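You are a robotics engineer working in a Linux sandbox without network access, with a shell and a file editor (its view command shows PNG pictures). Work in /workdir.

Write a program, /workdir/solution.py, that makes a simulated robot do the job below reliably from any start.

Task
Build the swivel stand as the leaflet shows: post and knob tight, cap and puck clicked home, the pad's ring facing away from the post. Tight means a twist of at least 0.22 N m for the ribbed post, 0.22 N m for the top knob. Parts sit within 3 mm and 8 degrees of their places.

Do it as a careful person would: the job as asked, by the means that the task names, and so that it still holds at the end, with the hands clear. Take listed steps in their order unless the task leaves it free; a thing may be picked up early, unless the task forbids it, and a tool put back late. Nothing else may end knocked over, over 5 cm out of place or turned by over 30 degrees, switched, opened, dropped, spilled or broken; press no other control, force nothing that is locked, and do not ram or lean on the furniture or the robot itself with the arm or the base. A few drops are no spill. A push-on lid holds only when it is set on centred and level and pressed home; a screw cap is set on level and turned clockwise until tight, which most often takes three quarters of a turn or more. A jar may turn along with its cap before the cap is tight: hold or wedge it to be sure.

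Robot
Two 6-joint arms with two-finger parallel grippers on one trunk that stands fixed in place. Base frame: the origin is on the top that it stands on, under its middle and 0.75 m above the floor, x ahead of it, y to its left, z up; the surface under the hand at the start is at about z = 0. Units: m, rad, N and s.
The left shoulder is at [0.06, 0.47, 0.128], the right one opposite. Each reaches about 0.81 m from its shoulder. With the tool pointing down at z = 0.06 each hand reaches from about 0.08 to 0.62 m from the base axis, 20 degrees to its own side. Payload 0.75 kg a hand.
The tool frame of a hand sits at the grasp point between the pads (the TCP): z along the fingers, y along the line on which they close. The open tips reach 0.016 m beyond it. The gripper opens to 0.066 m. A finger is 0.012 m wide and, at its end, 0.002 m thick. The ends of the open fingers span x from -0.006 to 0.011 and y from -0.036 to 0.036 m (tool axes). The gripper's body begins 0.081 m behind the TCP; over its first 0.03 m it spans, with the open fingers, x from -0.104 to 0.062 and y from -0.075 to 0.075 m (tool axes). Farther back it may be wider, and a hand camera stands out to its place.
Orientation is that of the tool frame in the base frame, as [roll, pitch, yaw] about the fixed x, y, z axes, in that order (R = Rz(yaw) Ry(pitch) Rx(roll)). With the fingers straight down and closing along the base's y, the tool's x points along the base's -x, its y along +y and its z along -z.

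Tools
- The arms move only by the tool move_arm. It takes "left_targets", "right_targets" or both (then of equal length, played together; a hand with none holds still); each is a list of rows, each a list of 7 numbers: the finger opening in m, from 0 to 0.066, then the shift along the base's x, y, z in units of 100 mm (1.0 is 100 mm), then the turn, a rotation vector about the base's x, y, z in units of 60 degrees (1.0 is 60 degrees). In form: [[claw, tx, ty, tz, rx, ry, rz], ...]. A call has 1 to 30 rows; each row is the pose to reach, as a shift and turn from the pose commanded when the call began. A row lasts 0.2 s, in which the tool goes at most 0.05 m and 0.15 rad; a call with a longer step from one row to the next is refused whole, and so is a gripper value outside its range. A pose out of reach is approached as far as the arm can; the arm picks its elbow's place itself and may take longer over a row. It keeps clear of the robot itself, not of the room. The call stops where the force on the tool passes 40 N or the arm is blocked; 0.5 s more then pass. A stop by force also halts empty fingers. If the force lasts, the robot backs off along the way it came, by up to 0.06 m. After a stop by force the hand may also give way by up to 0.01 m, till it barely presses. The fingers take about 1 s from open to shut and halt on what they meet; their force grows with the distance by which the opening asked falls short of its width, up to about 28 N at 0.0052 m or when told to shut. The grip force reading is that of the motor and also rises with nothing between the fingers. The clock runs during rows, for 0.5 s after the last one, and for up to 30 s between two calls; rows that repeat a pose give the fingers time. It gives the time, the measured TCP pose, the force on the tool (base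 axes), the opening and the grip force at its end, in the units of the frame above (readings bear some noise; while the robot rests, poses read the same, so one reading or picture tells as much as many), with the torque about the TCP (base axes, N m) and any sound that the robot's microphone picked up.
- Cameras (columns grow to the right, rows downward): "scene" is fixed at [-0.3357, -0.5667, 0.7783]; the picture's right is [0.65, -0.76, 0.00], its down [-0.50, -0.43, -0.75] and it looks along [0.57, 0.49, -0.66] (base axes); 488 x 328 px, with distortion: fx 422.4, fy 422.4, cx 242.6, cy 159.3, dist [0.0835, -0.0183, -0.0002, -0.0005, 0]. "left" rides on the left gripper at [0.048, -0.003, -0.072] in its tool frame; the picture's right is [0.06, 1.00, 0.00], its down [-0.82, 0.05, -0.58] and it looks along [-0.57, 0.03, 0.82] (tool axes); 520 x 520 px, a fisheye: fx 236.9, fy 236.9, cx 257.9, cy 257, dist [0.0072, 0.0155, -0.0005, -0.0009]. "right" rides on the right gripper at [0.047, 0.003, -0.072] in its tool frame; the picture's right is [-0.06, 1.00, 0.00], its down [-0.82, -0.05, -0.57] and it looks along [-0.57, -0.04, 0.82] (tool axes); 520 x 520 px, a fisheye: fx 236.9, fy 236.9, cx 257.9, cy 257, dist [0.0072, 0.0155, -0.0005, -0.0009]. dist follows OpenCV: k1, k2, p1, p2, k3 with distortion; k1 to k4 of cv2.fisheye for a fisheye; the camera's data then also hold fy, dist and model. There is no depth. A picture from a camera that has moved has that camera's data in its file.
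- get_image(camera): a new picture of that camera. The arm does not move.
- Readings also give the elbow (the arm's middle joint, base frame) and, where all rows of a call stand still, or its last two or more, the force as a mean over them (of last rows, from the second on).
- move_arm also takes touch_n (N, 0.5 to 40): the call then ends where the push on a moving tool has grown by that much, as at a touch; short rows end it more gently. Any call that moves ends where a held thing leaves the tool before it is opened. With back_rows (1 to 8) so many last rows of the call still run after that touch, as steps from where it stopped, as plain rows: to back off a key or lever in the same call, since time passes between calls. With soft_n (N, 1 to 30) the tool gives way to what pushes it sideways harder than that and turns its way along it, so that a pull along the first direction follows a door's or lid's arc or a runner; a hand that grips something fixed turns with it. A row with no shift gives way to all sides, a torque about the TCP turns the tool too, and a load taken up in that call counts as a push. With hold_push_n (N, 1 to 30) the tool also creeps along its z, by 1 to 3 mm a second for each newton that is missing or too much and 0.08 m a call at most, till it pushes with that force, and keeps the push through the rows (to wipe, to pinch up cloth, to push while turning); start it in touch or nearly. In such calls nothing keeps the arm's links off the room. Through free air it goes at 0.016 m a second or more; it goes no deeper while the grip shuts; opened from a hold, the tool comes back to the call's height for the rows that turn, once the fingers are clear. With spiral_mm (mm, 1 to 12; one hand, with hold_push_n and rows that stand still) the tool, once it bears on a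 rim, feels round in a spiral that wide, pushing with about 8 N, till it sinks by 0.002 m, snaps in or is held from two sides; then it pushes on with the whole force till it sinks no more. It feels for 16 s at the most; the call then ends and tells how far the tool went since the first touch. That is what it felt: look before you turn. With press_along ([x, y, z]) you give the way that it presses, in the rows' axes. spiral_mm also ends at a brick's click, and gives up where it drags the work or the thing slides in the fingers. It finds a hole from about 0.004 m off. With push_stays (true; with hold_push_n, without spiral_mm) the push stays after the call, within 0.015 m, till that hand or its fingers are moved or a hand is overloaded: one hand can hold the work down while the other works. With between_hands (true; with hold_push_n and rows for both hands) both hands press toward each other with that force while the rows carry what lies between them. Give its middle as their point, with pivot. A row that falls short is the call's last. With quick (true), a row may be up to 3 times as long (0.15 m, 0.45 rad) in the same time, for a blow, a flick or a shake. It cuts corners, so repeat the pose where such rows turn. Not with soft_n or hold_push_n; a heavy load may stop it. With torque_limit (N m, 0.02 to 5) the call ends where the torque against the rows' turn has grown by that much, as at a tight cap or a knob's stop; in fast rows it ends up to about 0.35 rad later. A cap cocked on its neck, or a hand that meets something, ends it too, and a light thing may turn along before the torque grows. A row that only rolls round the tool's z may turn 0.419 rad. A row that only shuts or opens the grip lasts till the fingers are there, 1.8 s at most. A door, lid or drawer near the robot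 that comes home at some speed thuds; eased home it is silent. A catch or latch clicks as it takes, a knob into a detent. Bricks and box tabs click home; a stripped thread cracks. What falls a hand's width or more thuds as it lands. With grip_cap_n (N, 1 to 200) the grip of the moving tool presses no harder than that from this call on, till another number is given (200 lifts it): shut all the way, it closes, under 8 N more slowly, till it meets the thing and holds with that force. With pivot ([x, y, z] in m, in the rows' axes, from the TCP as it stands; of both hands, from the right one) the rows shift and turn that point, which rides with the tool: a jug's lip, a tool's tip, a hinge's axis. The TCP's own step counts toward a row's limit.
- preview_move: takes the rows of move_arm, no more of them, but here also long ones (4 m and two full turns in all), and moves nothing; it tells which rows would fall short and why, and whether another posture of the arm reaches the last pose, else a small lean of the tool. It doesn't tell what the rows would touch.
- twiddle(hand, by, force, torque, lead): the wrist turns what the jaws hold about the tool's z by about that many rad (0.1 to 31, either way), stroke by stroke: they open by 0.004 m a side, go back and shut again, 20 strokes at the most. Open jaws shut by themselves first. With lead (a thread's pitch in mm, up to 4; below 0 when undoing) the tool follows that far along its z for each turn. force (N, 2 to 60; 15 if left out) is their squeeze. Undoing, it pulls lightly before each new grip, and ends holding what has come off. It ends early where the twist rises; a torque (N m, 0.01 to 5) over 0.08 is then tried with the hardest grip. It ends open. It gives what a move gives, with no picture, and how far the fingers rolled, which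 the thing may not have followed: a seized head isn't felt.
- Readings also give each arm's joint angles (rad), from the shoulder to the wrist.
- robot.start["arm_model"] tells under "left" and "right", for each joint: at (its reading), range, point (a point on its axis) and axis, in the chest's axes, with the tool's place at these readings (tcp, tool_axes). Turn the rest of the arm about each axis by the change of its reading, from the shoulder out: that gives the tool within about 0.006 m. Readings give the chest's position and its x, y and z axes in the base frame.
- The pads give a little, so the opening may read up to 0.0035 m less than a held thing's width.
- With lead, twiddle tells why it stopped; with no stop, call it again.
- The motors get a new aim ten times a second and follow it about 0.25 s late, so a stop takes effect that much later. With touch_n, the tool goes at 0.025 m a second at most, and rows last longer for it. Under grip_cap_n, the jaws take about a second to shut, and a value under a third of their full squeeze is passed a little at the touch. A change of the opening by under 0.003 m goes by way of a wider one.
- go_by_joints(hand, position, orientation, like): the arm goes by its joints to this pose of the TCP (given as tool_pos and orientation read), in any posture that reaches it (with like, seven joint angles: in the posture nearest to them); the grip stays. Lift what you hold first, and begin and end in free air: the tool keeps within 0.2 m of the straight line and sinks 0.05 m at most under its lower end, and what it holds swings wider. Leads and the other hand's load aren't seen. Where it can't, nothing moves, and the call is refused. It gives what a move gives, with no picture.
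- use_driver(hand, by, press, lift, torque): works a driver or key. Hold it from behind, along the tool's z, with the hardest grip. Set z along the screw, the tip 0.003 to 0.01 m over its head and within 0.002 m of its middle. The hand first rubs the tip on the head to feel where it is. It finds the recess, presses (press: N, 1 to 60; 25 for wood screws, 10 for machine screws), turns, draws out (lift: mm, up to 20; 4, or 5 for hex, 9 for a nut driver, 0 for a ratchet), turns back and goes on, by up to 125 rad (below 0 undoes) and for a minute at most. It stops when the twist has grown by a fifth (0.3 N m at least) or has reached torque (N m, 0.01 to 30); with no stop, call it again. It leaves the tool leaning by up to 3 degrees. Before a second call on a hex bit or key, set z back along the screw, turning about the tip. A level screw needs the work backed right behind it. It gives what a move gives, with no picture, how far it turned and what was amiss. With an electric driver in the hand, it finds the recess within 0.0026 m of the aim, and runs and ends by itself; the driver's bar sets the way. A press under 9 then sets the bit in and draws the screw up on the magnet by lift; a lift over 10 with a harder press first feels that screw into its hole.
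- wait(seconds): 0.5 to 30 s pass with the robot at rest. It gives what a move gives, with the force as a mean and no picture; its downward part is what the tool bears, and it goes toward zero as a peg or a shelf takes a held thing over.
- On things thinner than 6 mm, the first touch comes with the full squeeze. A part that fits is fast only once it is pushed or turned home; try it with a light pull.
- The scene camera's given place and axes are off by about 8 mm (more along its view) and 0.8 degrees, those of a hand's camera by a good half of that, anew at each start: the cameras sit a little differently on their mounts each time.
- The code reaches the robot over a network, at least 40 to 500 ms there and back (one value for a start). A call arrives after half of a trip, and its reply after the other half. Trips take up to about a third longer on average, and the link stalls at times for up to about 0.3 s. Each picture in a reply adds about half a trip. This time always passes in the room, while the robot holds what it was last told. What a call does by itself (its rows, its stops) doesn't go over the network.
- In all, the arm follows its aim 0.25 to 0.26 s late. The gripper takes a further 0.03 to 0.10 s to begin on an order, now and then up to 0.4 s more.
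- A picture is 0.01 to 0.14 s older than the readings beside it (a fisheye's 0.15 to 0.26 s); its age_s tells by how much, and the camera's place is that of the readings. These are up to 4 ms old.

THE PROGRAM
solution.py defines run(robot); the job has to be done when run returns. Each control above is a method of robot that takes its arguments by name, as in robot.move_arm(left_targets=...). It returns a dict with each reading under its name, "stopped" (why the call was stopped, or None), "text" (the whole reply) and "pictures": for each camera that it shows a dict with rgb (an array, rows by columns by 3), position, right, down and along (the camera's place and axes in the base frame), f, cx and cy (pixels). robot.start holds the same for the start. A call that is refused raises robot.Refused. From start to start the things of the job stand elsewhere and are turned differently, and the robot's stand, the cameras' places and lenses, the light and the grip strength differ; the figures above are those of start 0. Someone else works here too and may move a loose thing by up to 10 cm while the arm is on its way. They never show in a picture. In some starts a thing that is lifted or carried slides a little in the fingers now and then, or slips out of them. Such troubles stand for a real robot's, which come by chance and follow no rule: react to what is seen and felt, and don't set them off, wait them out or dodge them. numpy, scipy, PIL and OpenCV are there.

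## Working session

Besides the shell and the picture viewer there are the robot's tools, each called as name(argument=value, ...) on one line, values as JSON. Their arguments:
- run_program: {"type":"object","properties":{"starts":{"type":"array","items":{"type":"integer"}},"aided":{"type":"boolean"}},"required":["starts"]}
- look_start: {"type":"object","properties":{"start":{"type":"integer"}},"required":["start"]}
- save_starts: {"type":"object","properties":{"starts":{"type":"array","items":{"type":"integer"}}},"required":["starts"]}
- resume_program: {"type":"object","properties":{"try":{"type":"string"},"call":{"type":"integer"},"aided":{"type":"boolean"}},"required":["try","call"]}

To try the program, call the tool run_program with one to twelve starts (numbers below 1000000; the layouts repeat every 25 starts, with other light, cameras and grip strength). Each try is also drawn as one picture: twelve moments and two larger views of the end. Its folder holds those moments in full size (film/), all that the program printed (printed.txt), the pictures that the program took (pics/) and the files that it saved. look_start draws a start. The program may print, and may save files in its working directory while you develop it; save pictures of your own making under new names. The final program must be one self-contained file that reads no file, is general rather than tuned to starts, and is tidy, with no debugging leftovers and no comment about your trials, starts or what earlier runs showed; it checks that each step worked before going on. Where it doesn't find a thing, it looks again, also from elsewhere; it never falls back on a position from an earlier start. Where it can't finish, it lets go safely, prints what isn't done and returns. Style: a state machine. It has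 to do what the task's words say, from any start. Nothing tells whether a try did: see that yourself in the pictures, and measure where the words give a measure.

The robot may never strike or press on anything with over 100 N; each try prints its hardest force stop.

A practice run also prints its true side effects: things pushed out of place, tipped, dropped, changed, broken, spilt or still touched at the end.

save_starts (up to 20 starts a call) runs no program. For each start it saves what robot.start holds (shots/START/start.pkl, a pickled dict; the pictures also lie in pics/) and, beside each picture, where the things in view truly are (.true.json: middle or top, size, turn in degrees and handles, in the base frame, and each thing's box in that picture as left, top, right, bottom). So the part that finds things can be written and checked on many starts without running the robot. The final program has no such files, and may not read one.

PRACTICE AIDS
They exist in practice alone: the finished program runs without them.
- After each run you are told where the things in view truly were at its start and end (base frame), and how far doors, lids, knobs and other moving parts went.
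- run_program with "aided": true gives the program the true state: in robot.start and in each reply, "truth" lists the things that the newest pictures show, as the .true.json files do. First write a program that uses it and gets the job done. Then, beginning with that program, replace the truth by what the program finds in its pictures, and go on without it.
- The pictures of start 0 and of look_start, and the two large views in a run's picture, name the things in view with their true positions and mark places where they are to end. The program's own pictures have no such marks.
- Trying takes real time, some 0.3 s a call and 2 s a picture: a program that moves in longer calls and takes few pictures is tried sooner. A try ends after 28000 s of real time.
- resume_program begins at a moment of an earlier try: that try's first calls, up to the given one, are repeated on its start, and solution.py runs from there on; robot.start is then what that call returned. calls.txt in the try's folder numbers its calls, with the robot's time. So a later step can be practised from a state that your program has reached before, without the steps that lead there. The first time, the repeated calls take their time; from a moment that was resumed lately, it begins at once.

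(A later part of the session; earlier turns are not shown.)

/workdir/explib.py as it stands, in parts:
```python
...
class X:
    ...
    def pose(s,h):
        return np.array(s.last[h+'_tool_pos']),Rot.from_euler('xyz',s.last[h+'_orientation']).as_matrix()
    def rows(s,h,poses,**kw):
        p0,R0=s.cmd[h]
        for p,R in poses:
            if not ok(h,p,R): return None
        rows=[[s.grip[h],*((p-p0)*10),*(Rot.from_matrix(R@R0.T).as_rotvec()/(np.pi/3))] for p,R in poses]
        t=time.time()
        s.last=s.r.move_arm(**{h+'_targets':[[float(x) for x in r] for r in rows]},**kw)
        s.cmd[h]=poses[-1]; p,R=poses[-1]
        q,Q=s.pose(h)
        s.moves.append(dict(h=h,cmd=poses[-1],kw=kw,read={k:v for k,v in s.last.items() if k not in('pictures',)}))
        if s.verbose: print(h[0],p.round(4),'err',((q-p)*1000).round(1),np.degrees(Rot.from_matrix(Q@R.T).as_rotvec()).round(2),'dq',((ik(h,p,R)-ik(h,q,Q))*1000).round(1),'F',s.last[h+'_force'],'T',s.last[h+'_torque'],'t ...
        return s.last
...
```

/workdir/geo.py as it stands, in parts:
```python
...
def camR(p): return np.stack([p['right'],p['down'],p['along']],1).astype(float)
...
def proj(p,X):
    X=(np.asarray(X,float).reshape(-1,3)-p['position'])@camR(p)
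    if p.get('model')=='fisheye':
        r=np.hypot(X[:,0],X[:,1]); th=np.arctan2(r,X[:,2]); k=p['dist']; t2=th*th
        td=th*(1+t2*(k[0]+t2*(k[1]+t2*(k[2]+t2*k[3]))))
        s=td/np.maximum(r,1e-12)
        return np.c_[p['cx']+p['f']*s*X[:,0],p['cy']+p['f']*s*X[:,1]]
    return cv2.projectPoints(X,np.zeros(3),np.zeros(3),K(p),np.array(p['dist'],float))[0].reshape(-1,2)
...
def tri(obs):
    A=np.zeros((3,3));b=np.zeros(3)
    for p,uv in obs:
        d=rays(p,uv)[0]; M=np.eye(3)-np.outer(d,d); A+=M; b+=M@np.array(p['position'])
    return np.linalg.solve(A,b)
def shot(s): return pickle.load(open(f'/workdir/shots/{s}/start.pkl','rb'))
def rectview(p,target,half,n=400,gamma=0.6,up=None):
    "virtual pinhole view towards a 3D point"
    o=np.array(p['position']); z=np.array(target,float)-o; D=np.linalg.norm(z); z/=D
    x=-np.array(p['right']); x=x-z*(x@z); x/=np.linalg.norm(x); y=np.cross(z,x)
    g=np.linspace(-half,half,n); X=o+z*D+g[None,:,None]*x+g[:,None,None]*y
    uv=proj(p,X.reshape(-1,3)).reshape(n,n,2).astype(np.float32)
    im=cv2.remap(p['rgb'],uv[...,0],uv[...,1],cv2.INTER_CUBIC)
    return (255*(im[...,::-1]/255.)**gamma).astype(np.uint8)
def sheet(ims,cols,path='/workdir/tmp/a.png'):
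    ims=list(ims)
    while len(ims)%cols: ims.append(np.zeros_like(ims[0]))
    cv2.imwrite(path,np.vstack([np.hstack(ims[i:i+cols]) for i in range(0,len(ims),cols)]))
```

run_program(starts=[3,8,13,20], aided=true)

```text
start 3: the program ran to its end; ended at 202 s after 168 calls; force stops 0; side effects: none; picture: runs/007_start3/film.png
truly, at the start (base frame, m): round base plate middle [0.311, 0.035, 0.03], turned 32.0 degrees; steel slug middle [0.307, 0.328, 0.007], turned -65.0 degrees; steel slug middle [0.535, 0.278, 0.007], turned 54.0 degrees; steel slug middle [0.296, 0.173, 0.007], turned -87.0 degrees; steel slug middle [0.398, 0.226, 0.007], turned 150.0 degrees; base cover middle [0.435, 0.455, 0.017], turned -177.0 degrees; silver trim ring middle [0.189, 0.329, 0.004], turned -164.0 degrees; white glide ring middle [0.115, -0.06, 0.004], turned -65.0 degrees; white glide ring middle [0.271, 0.252, 0.004], turned 104.0 degrees; two armed collar middle [0.296, -0.169, 0.017], turned -62.0 degrees; pinned link middle [0.203, -0.209, 0.014], turned -92.0 degrees; pad socket middle [0.399, -0.118, 0.018], turned -20.0 degrees; ring marked pad middle [0.405, -0.343, 0.069], turned -90.0 degrees; watch cradle middle [0.136, -0.336, 0.013], turned -93.0 degrees; ribbed post middle [0.167, 0.098, 0.043], turned 104.0 degrees; top knob middle [0.317, -0.32, 0.01], turned -106.0 degrees
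truly, at the end (base frame, m): round base plate middle [0.311, 0.035, 0.03], turned 32.0 degrees; steel slug middle [0.307, 0.328, 0.007], turned -65.0 degrees; steel slug middle [0.535, 0.278, 0.007], turned 54.0 degrees; steel slug middle [0.296, 0.173, 0.007], turned -87.0 degrees; steel slug middle [0.398, 0.226, 0.007], turned 150.0 degrees; base cover middle [0.435, 0.455, 0.017], turned -177.0 degrees; silver trim ring middle [0.189, 0.329, 0.004], turned -164.0 degrees; white glide ring middle [0.115, -0.06, 0.004], turned -65.0 degrees; white glide ring middle [0.271, 0.252, 0.004], turned 104.0 degrees; two armed collar middle [0.296, -0.169, 0.017], turned -62.0 degrees; pinned link middle [0.203, -0.209, 0.014], turned -92.0 degrees; pad socket middle [0.399, -0.118, 0.018], turned -20.0 degrees; ring marked pad middle [0.405, -0.343, 0.069], turned -90.0 degrees; watch cradle middle [0.136, -0.336, 0.013], turned -93.0 degrees; ribbed post middle [0.167, 0.098, 0.043], turned 104.0 degrees; top knob middle [0.317, -0.32, 0.01], turned -106.0 degrees

start 8: the program ran to its end; ended at 259 s after 172 calls; force stops 0; side effects: none; picture: runs/007_start8/film.png
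truly, at the start (base frame, m): round base plate middle [0.35, 0.058, 0.03], turned 113.0 degrees; steel slug middle [0.073, 0.246, 0.007], turned -16.0 degrees; steel slug middle [0.56, 0.247, 0.007], turned 147.0 degrees; steel slug middle [0.283, 0.185, 0.007], turned 175.0 degrees; steel slug middle [0.228, 0.231, 0.007], turned -142.0 degrees; base cover middle [0.332, 0.353, 0.017], turned -94.0 degrees; silver trim ring middle [0.506, 0.365, 0.004], turned 18.0 degrees; white glide ring middle [0.146, -0.325, 0.004], turned 42.0 degrees; white glide ring middle [0.222, -0.06, 0.004], turned -67.0 degrees; two armed collar middle [0.172, 0.134, 0.017], turned 176.0 degrees; pinned link middle [0.208, -0.195, 0.014], turned -121.0 degrees; pad socket middle [0.399, -0.23, 0.018], turned 179.0 degrees; ring marked pad middle [0.405, -0.343, 0.069], turned -90.0 degrees; watch cradle middle [0.326, -0.254, 0.013], turned -99.0 degrees; ribbed post middle [0.341, 0.22, 0.043], turned -110.0 degrees; top knob middle [0.164, 0.035, 0.01], turned 110.0 degrees
truly, at the end (base frame, m): round base plate middle [0.35, 0.058, 0.03], turned 113.0 degrees; steel slug middle [0.073, 0.246, 0.007], turned -16.0 degrees; steel slug middle [0.56, 0.247, 0.007], turned 147.0 degrees; steel slug middle [0.283, 0.185, 0.007], turned 175.0 degrees; steel slug middle [0.228, 0.231, 0.007], turned -142.0 degrees; base cover middle [0.332, 0.353, 0.017], turned -94.0 degrees; silver trim ring middle [0.506, 0.365, 0.004], turned 18.0 degrees; white glide ring middle [0.146, -0.325, 0.004], turned 42.0 degrees; white glide ring middle [0.222, -0.06, 0.004], turned -67.0 degrees; two armed collar middle [0.172, 0.134, 0.017], turned 176.0 degrees; pinned link middle [0.208, -0.195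, 0.014], turned -121.0 degrees; pad socket middle [0.399, -0.23, 0.018], turned 179.0 degrees; ring marked pad middle [0.405, -0.343, 0.069], turned -90.0 degrees; watch cradle middle [0.326, -0.254, 0.013], turned -99.0 degrees; ribbed post middle [0.341, 0.22, 0.043], turned -110.0 degrees; top knob middle [0.164, 0.035, 0.01], turned 110.0 degrees

start 13: the program ran to its end; ended at 240 s after 152 calls; force stops 0; side effects: none; picture: runs/007_start13/film.png
truly, at the start (base frame, m): round base plate middle [0.256, 0.081, 0.03], turned 56.0 degrees; steel slug middle [0.264, 0.261, 0.007], turned -67.0 degrees; steel slug middle [0.325, -0.053, 0.007], turned -136.0 degrees; steel slug middle [0.37, 0.229, 0.007], turned -37.0 degrees; steel slug middle [0.41, -0.026, 0.007], turned -157.0 degrees; base cover middle [0.441, 0.434, 0.017], turned 118.0 degrees; silver trim ring middle [0.152, 0.305, 0.004], turned 84.0 degrees; white glide ring middle [0.494, -0.194, 0.004], turned 92.0 degrees; white glide ring middle [0.431, -0.143, 0.004], turned -99.0 degrees; two armed collar middle [0.309, -0.229, 0.017], turned 169.0 degrees; pinned link middle [0.584, -0.217, 0.014], turned 39.0 degrees; pad socket middle [0.514, -0.331, 0.018], turned -156.0 degrees; ring marked pad middle [0.405, -0.343, 0.069], turned -90.0 degrees; watch cradle middle [0.239, -0.364, 0.013], turned -35.0 degrees; ribbed post middle [0.082, 0.242, 0.043], turned 164.0 degrees; top knob middle [0.079, -0.121, 0.01], turned 4.0 degrees
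truly, at the end (base frame, m): round base plate middle [0.256, 0.081, 0.03], turned 56.0 degrees; steel slug middle [0.264, 0.261, 0.007], turned -67.0 degrees; steel slug middle [0.325, -0.053, 0.007], turned -136.0 degrees; steel slug middle [0.37, 0.229, 0.007], turned -37.0 degrees; steel slug middle [0.41, -0.026, 0.007], turned -157.0 degrees; base cover middle [0.441, 0.434, 0.017], turned 118.0 degrees; silver trim ring middle [0.152, 0.305, 0.004], turned 84.0 degrees; white glide ring middle [0.494, -0.194, 0.004], turned 92.0 degrees; white glide ring middle [0.431, -0.143, 0.004], turned -99.0 degrees; two armed collar middle [0.309, -0.229, 0.017], turned 169.0 degrees; pinned link middle [0.584, -0.217, 0.014], turned 39.0 degrees; pad socket middle [0.514, -0.331, 0.018], turned -156.0 degrees; ring marked pad middle [0.405, -0.343, 0.069], turned -90.0 degrees; watch cradle middle [0.239, -0.364, 0.013], turned -35.0 degrees; ribbed post middle [0.082, 0.242, 0.043], turned 164.0 degrees; top knob middle [0.079, -0.121, 0.01], turned 4.0 degrees

start 20: the program ran to its end; ended at 223 s after 160 calls; force stops 0; side effects: none; picture: runs/007_start20/film.png
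truly, at the start (base frame, m): round base plate middle [0.263, 0.035, 0.03], turned -109.0 degrees; steel slug middle [0.47, -0.048, 0.007], turned -80.0 degrees; steel slug middle [0.222, 0.228, 0.007], turned -14.0 degrees; steel slug middle [0.134, 0.071, 0.007], turned 153.0 degrees; steel slug middle [0.416, 0.145, 0.007], turned 179.0 degrees; base cover middle [0.235, 0.401, 0.017], turned 169.0 degrees; silver trim ring middle [0.144, 0.187, 0.004], turned -163.0 degrees; white glide ring middle [0.124, -0.217, 0.004], turned -174.0 degrees; white glide ring middle [0.381, -0.207, 0.004], turned 124.0 degrees; two armed collar middle [0.274, -0.17, 0.017], turned 122.0 degrees; pinned link middle [0.25, -0.315, 0.014], turned -102.0 degrees; pad socket middle [0.214, -0.456, 0.018], turned 36.0 degrees; ring marked pad middle [0.405, -0.343, 0.069], turned -90.0 degrees; watch cradle middle [0.34, -0.452, 0.013], turned 82.0 degrees; ribbed post middle [0.387, 0.212, 0.043], turned -132.0 degrees; top knob middle [0.427, 0.04, 0.01], turned -34.0 degrees
truly, at the end (base frame, m): round base plate middle [0.263, 0.035, 0.03], turned -109.0 degrees; steel slug middle [0.47, -0.048, 0.007], turned -80.0 degrees; steel slug middle [0.222, 0.228, 0.007], turned -14.0 degrees; steel slug middle [0.134, 0.071, 0.007], turned 153.0 degrees; steel slug middle [0.416, 0.145, 0.007], turned 179.0 degrees; base cover middle [0.235, 0.401, 0.017], turned 169.0 degrees; silver trim ring middle [0.144, 0.187, 0.004], turned -163.0 degrees; white glide ring middle [0.124, -0.217, 0.004], turned -174.0 degrees; white glide ring middle [0.381, -0.207, 0.004], turned 124.0 degrees; two armed collar middle [0.274, -0.17, 0.017], turned 122.0 degrees; pinned link middle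 [0.25, -0.315, 0.014], turned -102.0 degrees; pad socket middle [0.214, -0.456, 0.018], turned 36.0 degrees; ring marked pad middle [0.405, -0.343, 0.069], turned -90.0 degrees; watch cradle middle [0.34, -0.452, 0.013], turned 82.0 degrees; ribbed post middle [0.387, 0.212, 0.043], turned -132.0 degrees; top knob middle [0.427, 0.04, 0.01], turned -34.0 degrees
```

```bash
cd /workdir; ls -l --time-style=full-iso runs/007_start*/{solution.py,moves.pkl} | cut -c40-; cat > tmp/v.py <<'E'
import sys; sys.path.insert(0,'/workdir')
from geo import *
ims=[]
for s in (3,8,13,20):
  L=pickle.load(open(f'runs/007_start{s}/log.pkl','rb'))
  print(s,[(i,l['tag'][:6]) for i,l in enumerate(L) if l['tag'] not in('survey',)])
  for i,l in enumerate(L):
    if l['tag'] in('survey','fingers') or s!=8: continue
    p=l['pic']
    T=[t for t in l['truth'] if t['name']==l['tag']]
    c,half=(T[0]['centre'],max(T[0]['size'])*0.55+0.013)
    im=rectview(p,c,half,400)
    if 'marked' in l['tag']: im=cv2.resize((255*(p['rgb'][::-1,::-1,::-1][120:,60:460]/255.)**.6).astype(np.uint8),(400,400))
    cv2.putText(im,f'{s}:{i}',(5,25),0,.8,(0,0,255),2); ims.append(im)
sheet(ims[:16],4)
E
python3 tmp/v.py
```

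```text
-23 13:42:32.585717265 +0000 runs/007_start13/moves.pkl
-23 13:38:15.528717323 +0000 runs/007_start13/solution.py
-23 13:42:30.932068362 +0000 runs/007_start20/moves.pkl
-23 13:38:15.626029683 +0000 runs/007_start20/solution.py
-23 13:42:12.995459913 +0000 runs/007_start3/moves.pkl
-23 13:38:17.048645340 +0000 runs/007_start3/solution.py
-23 13:42:58.928330966 +0000 runs/007_start8/moves.pkl
-23 13:38:15.704894499 +0000 runs/007_start8/solution.py
3 [(0, 'finger'), (1, 'finger'), (2, 'finger'), (3, 'finger'), (18, 'pinned'), (19, 'pinned'), (20, 'pinned'), (21, 'pinned'), (22, 'ring m'), (23, 'ring m'), (24, 'ring m'), (25, 'ring m'), (26, 'finger'), (27, 'finger'), (28, 'finger'), (29, 'finger'), (44, 'base c'), (45, 'base c'), (46, 'base c'), (47, 'base c'), (48, 'ribbed'), (49, 'ribbed'), (50, 'ribbed')]
8 [(0, 'finger'), (1, 'finger'), (2, 'finger'), (3, 'finger'), (18, 'pinned'), (19, 'pinned'), (20, 'pinned'), (21, 'pinned'), (22, 'ring m'), (23, 'ring m'), (24, 'ring m'), (25, 'ring m'), (26, 'finger'), (27, 'finger'), (28, 'finger'), (29, 'finger'), (44, 'base c'), (45, 'base c'), (46, 'base c'), (47, 'base c'), (48, 'ribbed'), (49, 'ribbed'), (50, 'ribbed'), (51, 'ribbed')]
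13 [(0, 'finger'), (1, 'finger'), (2, 'finger'), (3, 'finger'), (18, 'ring m'), (19, 'ring m'), (20, 'ring m'), (21, 'ring m'), (22, 'finger'), (23, 'finger'), (24, 'finger'), (25, 'finger'), (40, 'base c'), (41, 'base c'), (42, 'base c'), (43, 'base c'), (44, 'ribbed'), (45, 'ribbed'), (46, 'ribbed')]
20 [(0, 'finger'), (1, 'finger'), (2, 'finger'), (3, 'finger'), (18, 'pinned'), (19, 'pinned'), (20, 'pinned'), (21, 'pinned'), (22, 'ring m'), (23, 'ring m'), (24, 'ring m'), (25, 'ring m'), (26, 'finger'), (27, 'finger'), (28, 'finger'), (29, 'finger'), (44, 'base c'), (45, 'ribbed'), (46, 'ribbed'), (47, 'ribbed'), (48, 'ribbed')]
```

View /workdir/tmp/a.png

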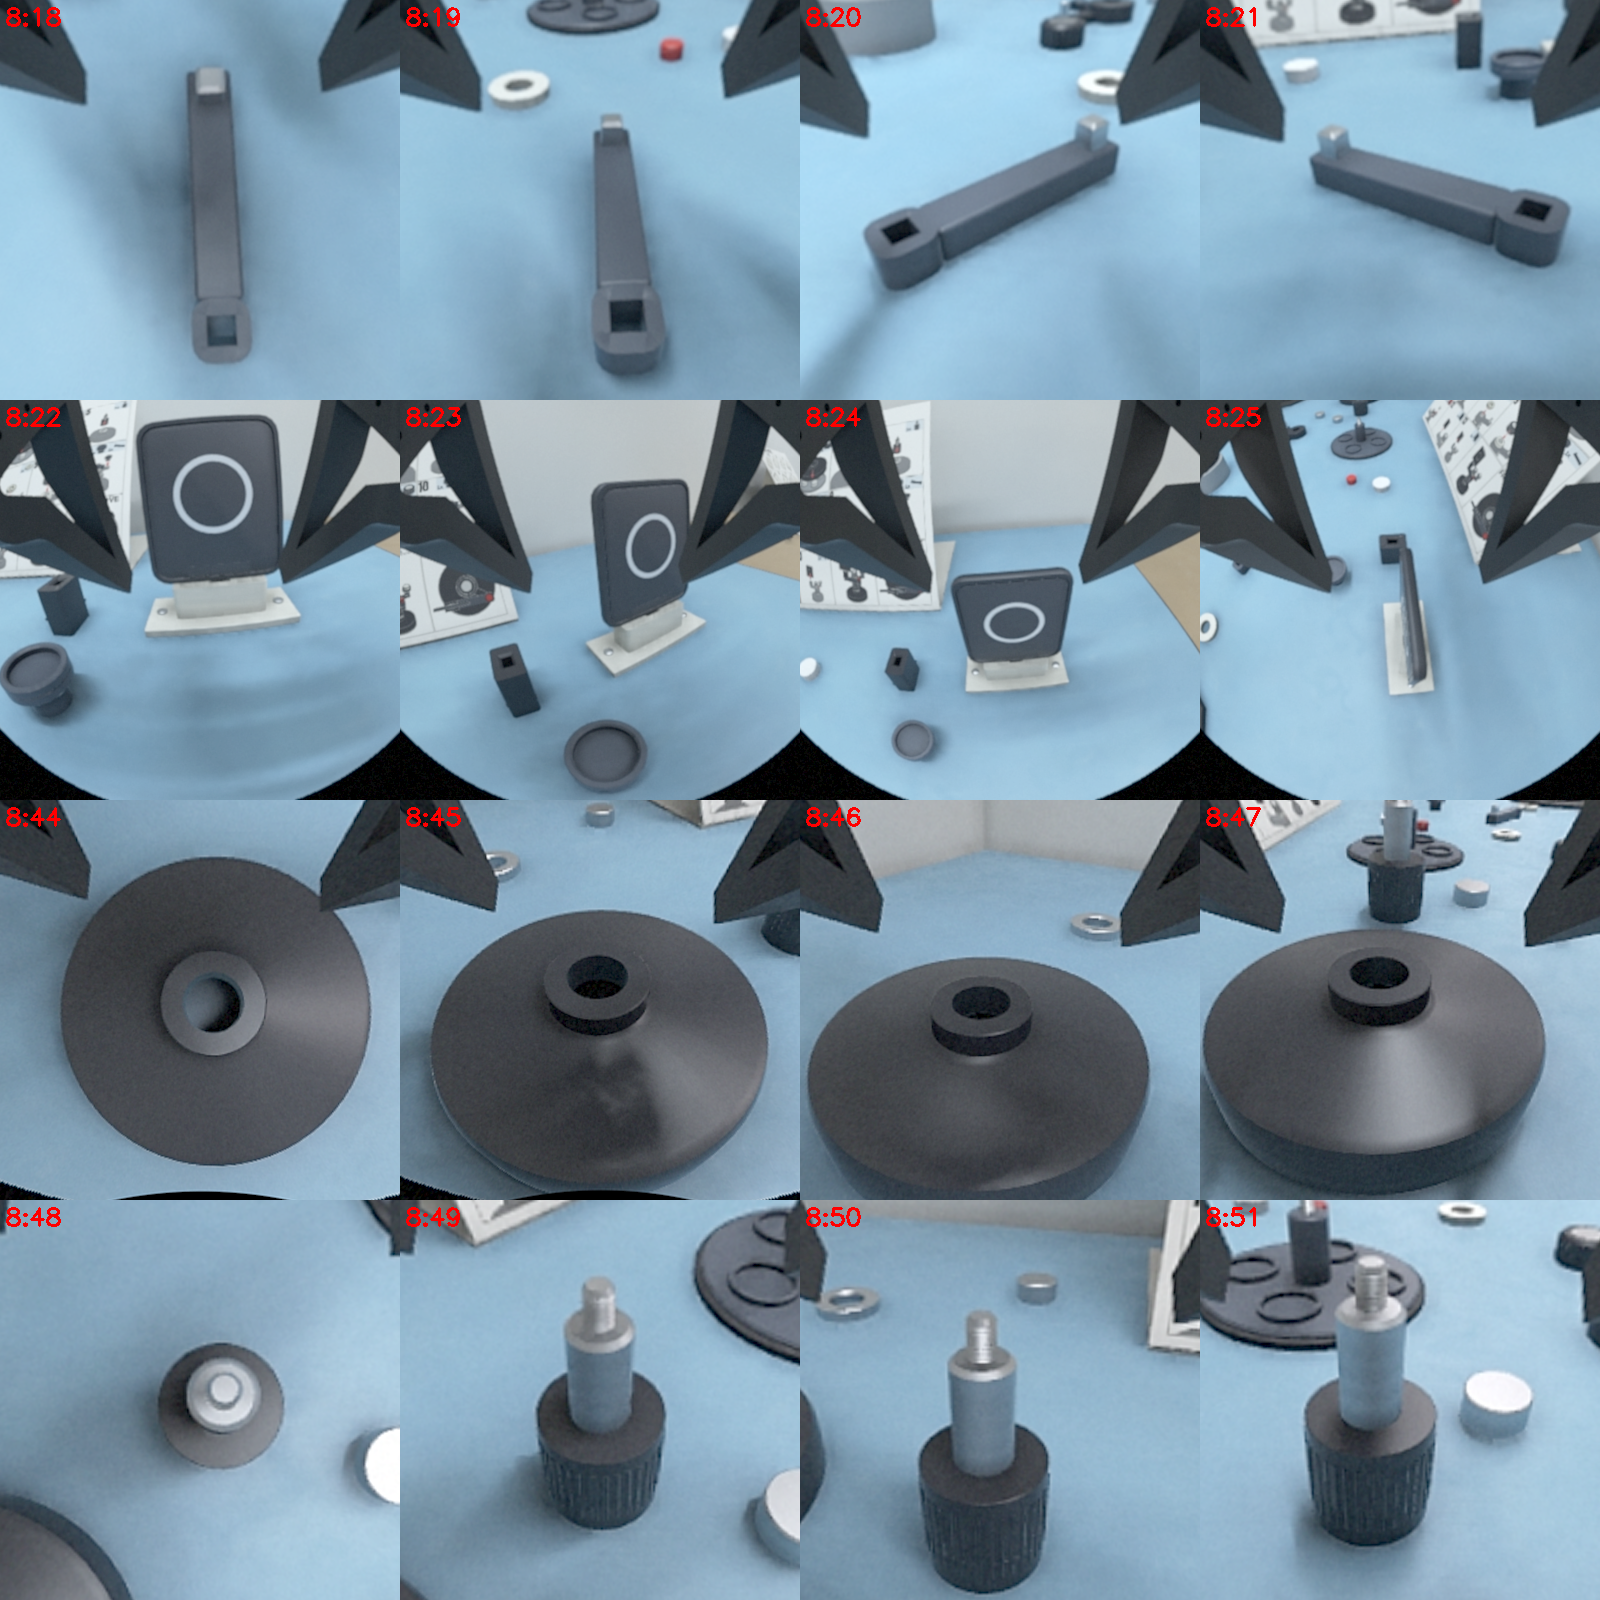

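```bash
cd /workdir; cat > tmp/v.py <<'E'
import sys; sys.path.insert(0,'/workdir')
from geo import *
L=pickle.load(open(f'runs/007_start8/log.pkl','rb'))
ims=[]
for i in (1,3):
    l=L[i]; print(l['read']['right_grip_width'])
    im=(255*(l['pic']['rgb'][...,::-1]/255.)**.5).astype(np.uint8)
    im=cv2.resize(im,None,fx=2.5,fy=2.5,interpolation=cv2.INTER_CUBIC)
    for k in range(0,520,50):
        cv2.putText(im,str(k),(int(k*2.5),400),0,.5,(0,0,255),1); cv2.putText(im,str(k),(640,int(k*2.5)),0,.5,(0,0,255),1)
    ims.append(im[375:])
sheet(ims,1)
print([l['read']['right_grip_width'] for l in L[:4]])
E
python3 tmp/v.py
```

```text
0.02
0.066
[0.0, 0.02, 0.0451, 0.066]
```

View /workdir/tmp/a.png

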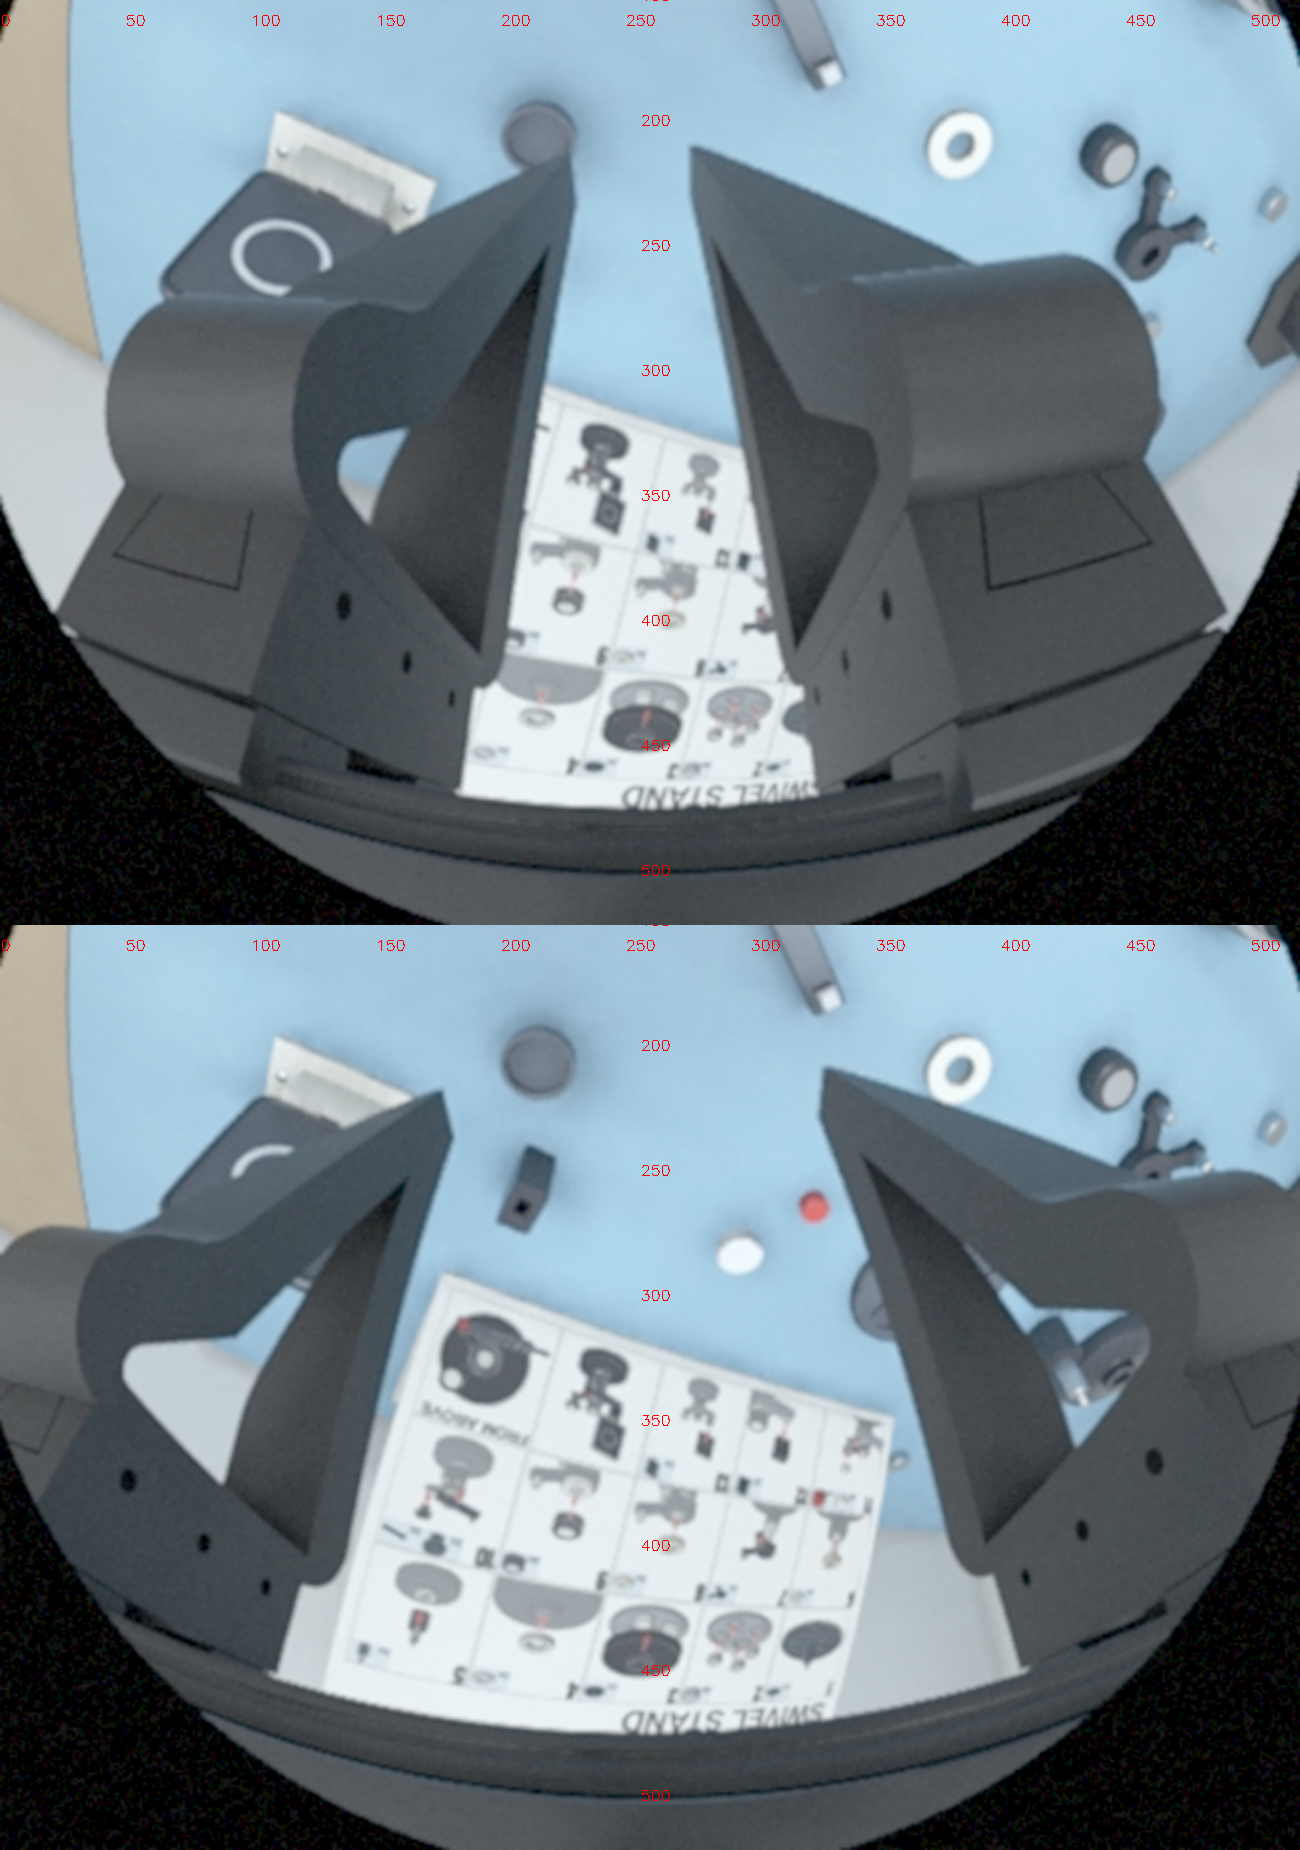

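```bash
cd /workdir; cat > tmp/fing.py <<'E'
import sys; sys.path.insert(0,'/workdir')
from geo import *
from scipy.spatial.transform import Rotation as Rot
from scipy.optimize import least_squares
from scipy.ndimage import map_coordinates
import scipy.sparse as sp
np.set_printoptions(precision=2,suppress=True,linewidth=200)
def toolcam(p,r,h):
    Rm=Rot.from_euler('xyz',r[h+'_orientation']).as_matrix(); q=dict(p)
    q['position']=Rm.T@(p['position']-r[h+'_tool_pos'])
    for k in('right','down','along'): q[k]=Rm.T@p[k]
    return q
cams={}; obs=[]
for s in range(25):
    r=shot(s)
    for h in('left','right'):
        cams[s,h]=toolcam(r['pictures'][h],r,h); obs.append(((s,h),r[h+'_grip_width'],r['pictures'][h]['rgb'][...,2].astype(float)))
for h in('left','right'):
    m=Rot.from_matrix([camR(cams[s,h]) for s in range(25)]).mean(); pm=np.mean([cams[s,h]['position'] for s in range(25)],0)
    print(h,pm*1e3,m.as_rotvec().round(4).tolist())
for s in(3,8,13,20):
    for l in pickle.load(open(f'runs/007_start{s}/log.pkl','rb')):
        h=l['cam']
        if l['tag']=='fingers' and l['read'][h+'_grip_width']>0.01: obs.append(((s,h),l['read'][h+'_grip_width'],l['pic']['rgb'][...,2].astype(float)))
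c=cams[8,'right']
def sh(g): q=dict(c); q['position']=c['position']-[0,g/2,0]; return q
P=np.array([tri([(sh(.02),a),(sh(.066),b)]) for a,b in [((384,253),(445,246)),((276.4,208.4),(329.6,207.2)),((276.8,227.6),(328,226.4)),((314,414),(384,400)),((321.2,424.8),(397.2,410)),((326.8,464),(409.6,446))]])
print(P*1e3)
P=P-(P[1]-[0.006,0,0.016]); P0=P.copy()
SEG=[(0,1,.1,.95,16),(1,2,.15,.85,6),(2,3,.03,.95,20),(4,5,.15,.85,6)]
def pts(P,g):
    X=[];T=[];S=[]
    for s in(1,-1):
        Q=(P+[0,g/2,0])*[1,s,1]
        for a,b,t0,t1,n in SEG:
            t=np.linspace(t0,t1,n)[:,None]; X.append(Q[a]+(Q[b]-Q[a])*t); T.append(np.tile((Q[b]-Q[a])*s,(n,1)))
    return np.vstack(X),np.vstack(T)
def cam(k,d):
    q=dict(cams[k]); q['position']=q['position']+d[:3]; R=Rot.from_rotvec(d[3:]).as_matrix()
    for a in('right','down','along'): q[a]=R@q[a]
    return q
def geom(k,d,g):
    X,T=pts(P,g); q=cam(k,d); u=proj(q,X); t=proj(q,X+T*1e-3)-u; t/=np.linalg.norm(t,axis=1)[:,None]
    return u,np.c_[-t[:,1],t[:,0]]
def samp(im,u): return map_coordinates(im,[u[...,1],u[...,0]],order=1)
keys=list(cams); D={k:np.zeros(6) for k in keys}
import itertools
for k,g,im in obs[:50]:
    u,n=geom(k,D[k],g); X,T=pts(P,g)
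    G=np.array(list(itertools.product(np.arange(-.009,.0091,.001),repeat=3)))
    U=proj(cams[k],(X[None]-G[:,None]).reshape(-1,3)).reshape(len(G),-1,2); im2=cv2.GaussianBlur(np.minimum(im,120),(0,0),2)
    D[k][:3]=G[(samp(im2,U+3*n)-samp(im2,U-3*n)).sum(1).argmax()]
for L in(10,6,3,2):
    M=[]
    for k,g,im in obs:
        u,n=geom(k,D[k],g); o=np.arange(-L,L+.01,.25)
        U=u[:,None]+o[None,:,None]*n[:,None]; im2=cv2.GaussianBlur(im,(0,0),.7); gr=samp(im2,U+n[:,None]*.75)-samp(im2,U-n[:,None]*.75)
        M.append((U[np.arange(len(u)),gr.argmax(1)],n,gr.max(1)>20))
    def res(x):
        Pp=P0+x[:18].reshape(6,3)*1e-3; d=x[18:].reshape(-1,6)*1e-3; r=[]
        for (k,g,im),(u,n,w) in zip(obs,M):
            e=((proj(cam(k,d[keys.index(k)]),pts(Pp,g)[0])-u)*n).sum(1)*w/0.4; r.append(np.sign(e)*np.sqrt(np.log1p(e*e)))
        return np.r_[np.concatenate(r),x[:18]/10,(x[18:].reshape(-1,6)/[3,3,3,6,6,6]).ravel()]
    N=len(M[0][0]); S=sp.lil_matrix((N*len(obs)+318,318))
    S[:N*len(obs),:18]=1
    for i,(k,g,im) in enumerate(obs): j=keys.index(k); S[i*N:i*N+N,18+6*j:24+6*j]=1
    for j in range(318): S[N*len(obs)+j,j]=1
    x=np.r_[(P-P0).ravel(),np.array([D[k] for k in keys]).ravel()]*1e3
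    from scipy.optimize._numdiff import approx_derivative
    for it in range(6):
        J=approx_derivative(res,x,method='2-point',abs_step=1e-3,sparsity=S); r=res(x); x=x-0.7*np.linalg.solve((J.T@J).toarray(),J.T@r)
    P=P0+x[:18].reshape(6,3)*1e-3
    for j,k in enumerate(keys): D[k]=x[18+6*j:24+6*j]*1e-3
    r=res(x)[:N*len(obs)].reshape(len(obs),-1); print(L,np.median(abs(r))*.4,np.median(abs(r),1).max()*.4)
print(P*1e3); d=np.array(list(D.values()))*1e3; print(d.mean(0),d.std(0),abs(d).max(0)); print(d[:8])
C=np.linalg.inv((J.T@J).toarray()[18:24,18:24]); print(np.sqrt(np.diag(C)))
pickle.dump({k:cam(k,D[k])|{'rgb':0} for k in keys},open('tmp/mounts.pkl','wb'))
E
time python3 tmp/fing.py
```

```text
left [ 47.42  -2.95 -70.68] [-0.49, -0.4616, 1.4596]
right [ 47.35   2.89 -70.49] [-0.4689, -0.498, 1.5743]
[[ 13.17  25.96 -21.94]
 [  7.14  -0.62  21.39]
 [ -1.93  -0.67  21.03]
 [-25.61   6.29 -48.52]
 [-20.38   6.99 -53.86]
 [-19.1    6.87 -65.34]]
10 0.11221458778986977 0.20806364603501404
6 0.10749042613857905 0.21876212863397715
3 0.08054266690954082 0.2165559215151216
2 0.07164028247055425 0.2189267303240226
[[ 22.48  27.51 -41.42]
 [ 11.59   0.2   16.29]
 [  1.59  -0.14  15.46]
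 [-27.59   8.08 -63.74]
 [-15.74   7.22 -45.18]
 [-17.15   8.39 -74.51]]
[ 2.55  0.47  0.34 -1.69  0.25 -1.59] [3.5  2.82 4.67 6.17 5.08 4.32] [11.28  8.1  11.09 16.2  13.9  13.46]
[[ 5.82  2.05 -0.16 -8.6   3.27 -6.08]
 [-3.19 -4.39  0.71  3.21  4.32  7.87]
 [ 4.17 -4.77  3.    4.19  4.98  7.  ]
 [ 3.72  0.55 -5.6   1.97 -5.1  -0.72]
 [ 4.76  4.63 -2.4   0.37 -3.89 -3.32]
 [ 5.73 -3.65  0.85  3.77 -8.86 -3.65]
 [ 0.32  3.91 -4.8   3.78  1.95  1.27]
 [ 2.13 -1.81  7.02  1.26  8.48 -1.67]]
[0.08 0.17 0.12 1.3  1.42 1.26]
real	0m14.163s
user	0m17.225s
sys	0m0.559s
```

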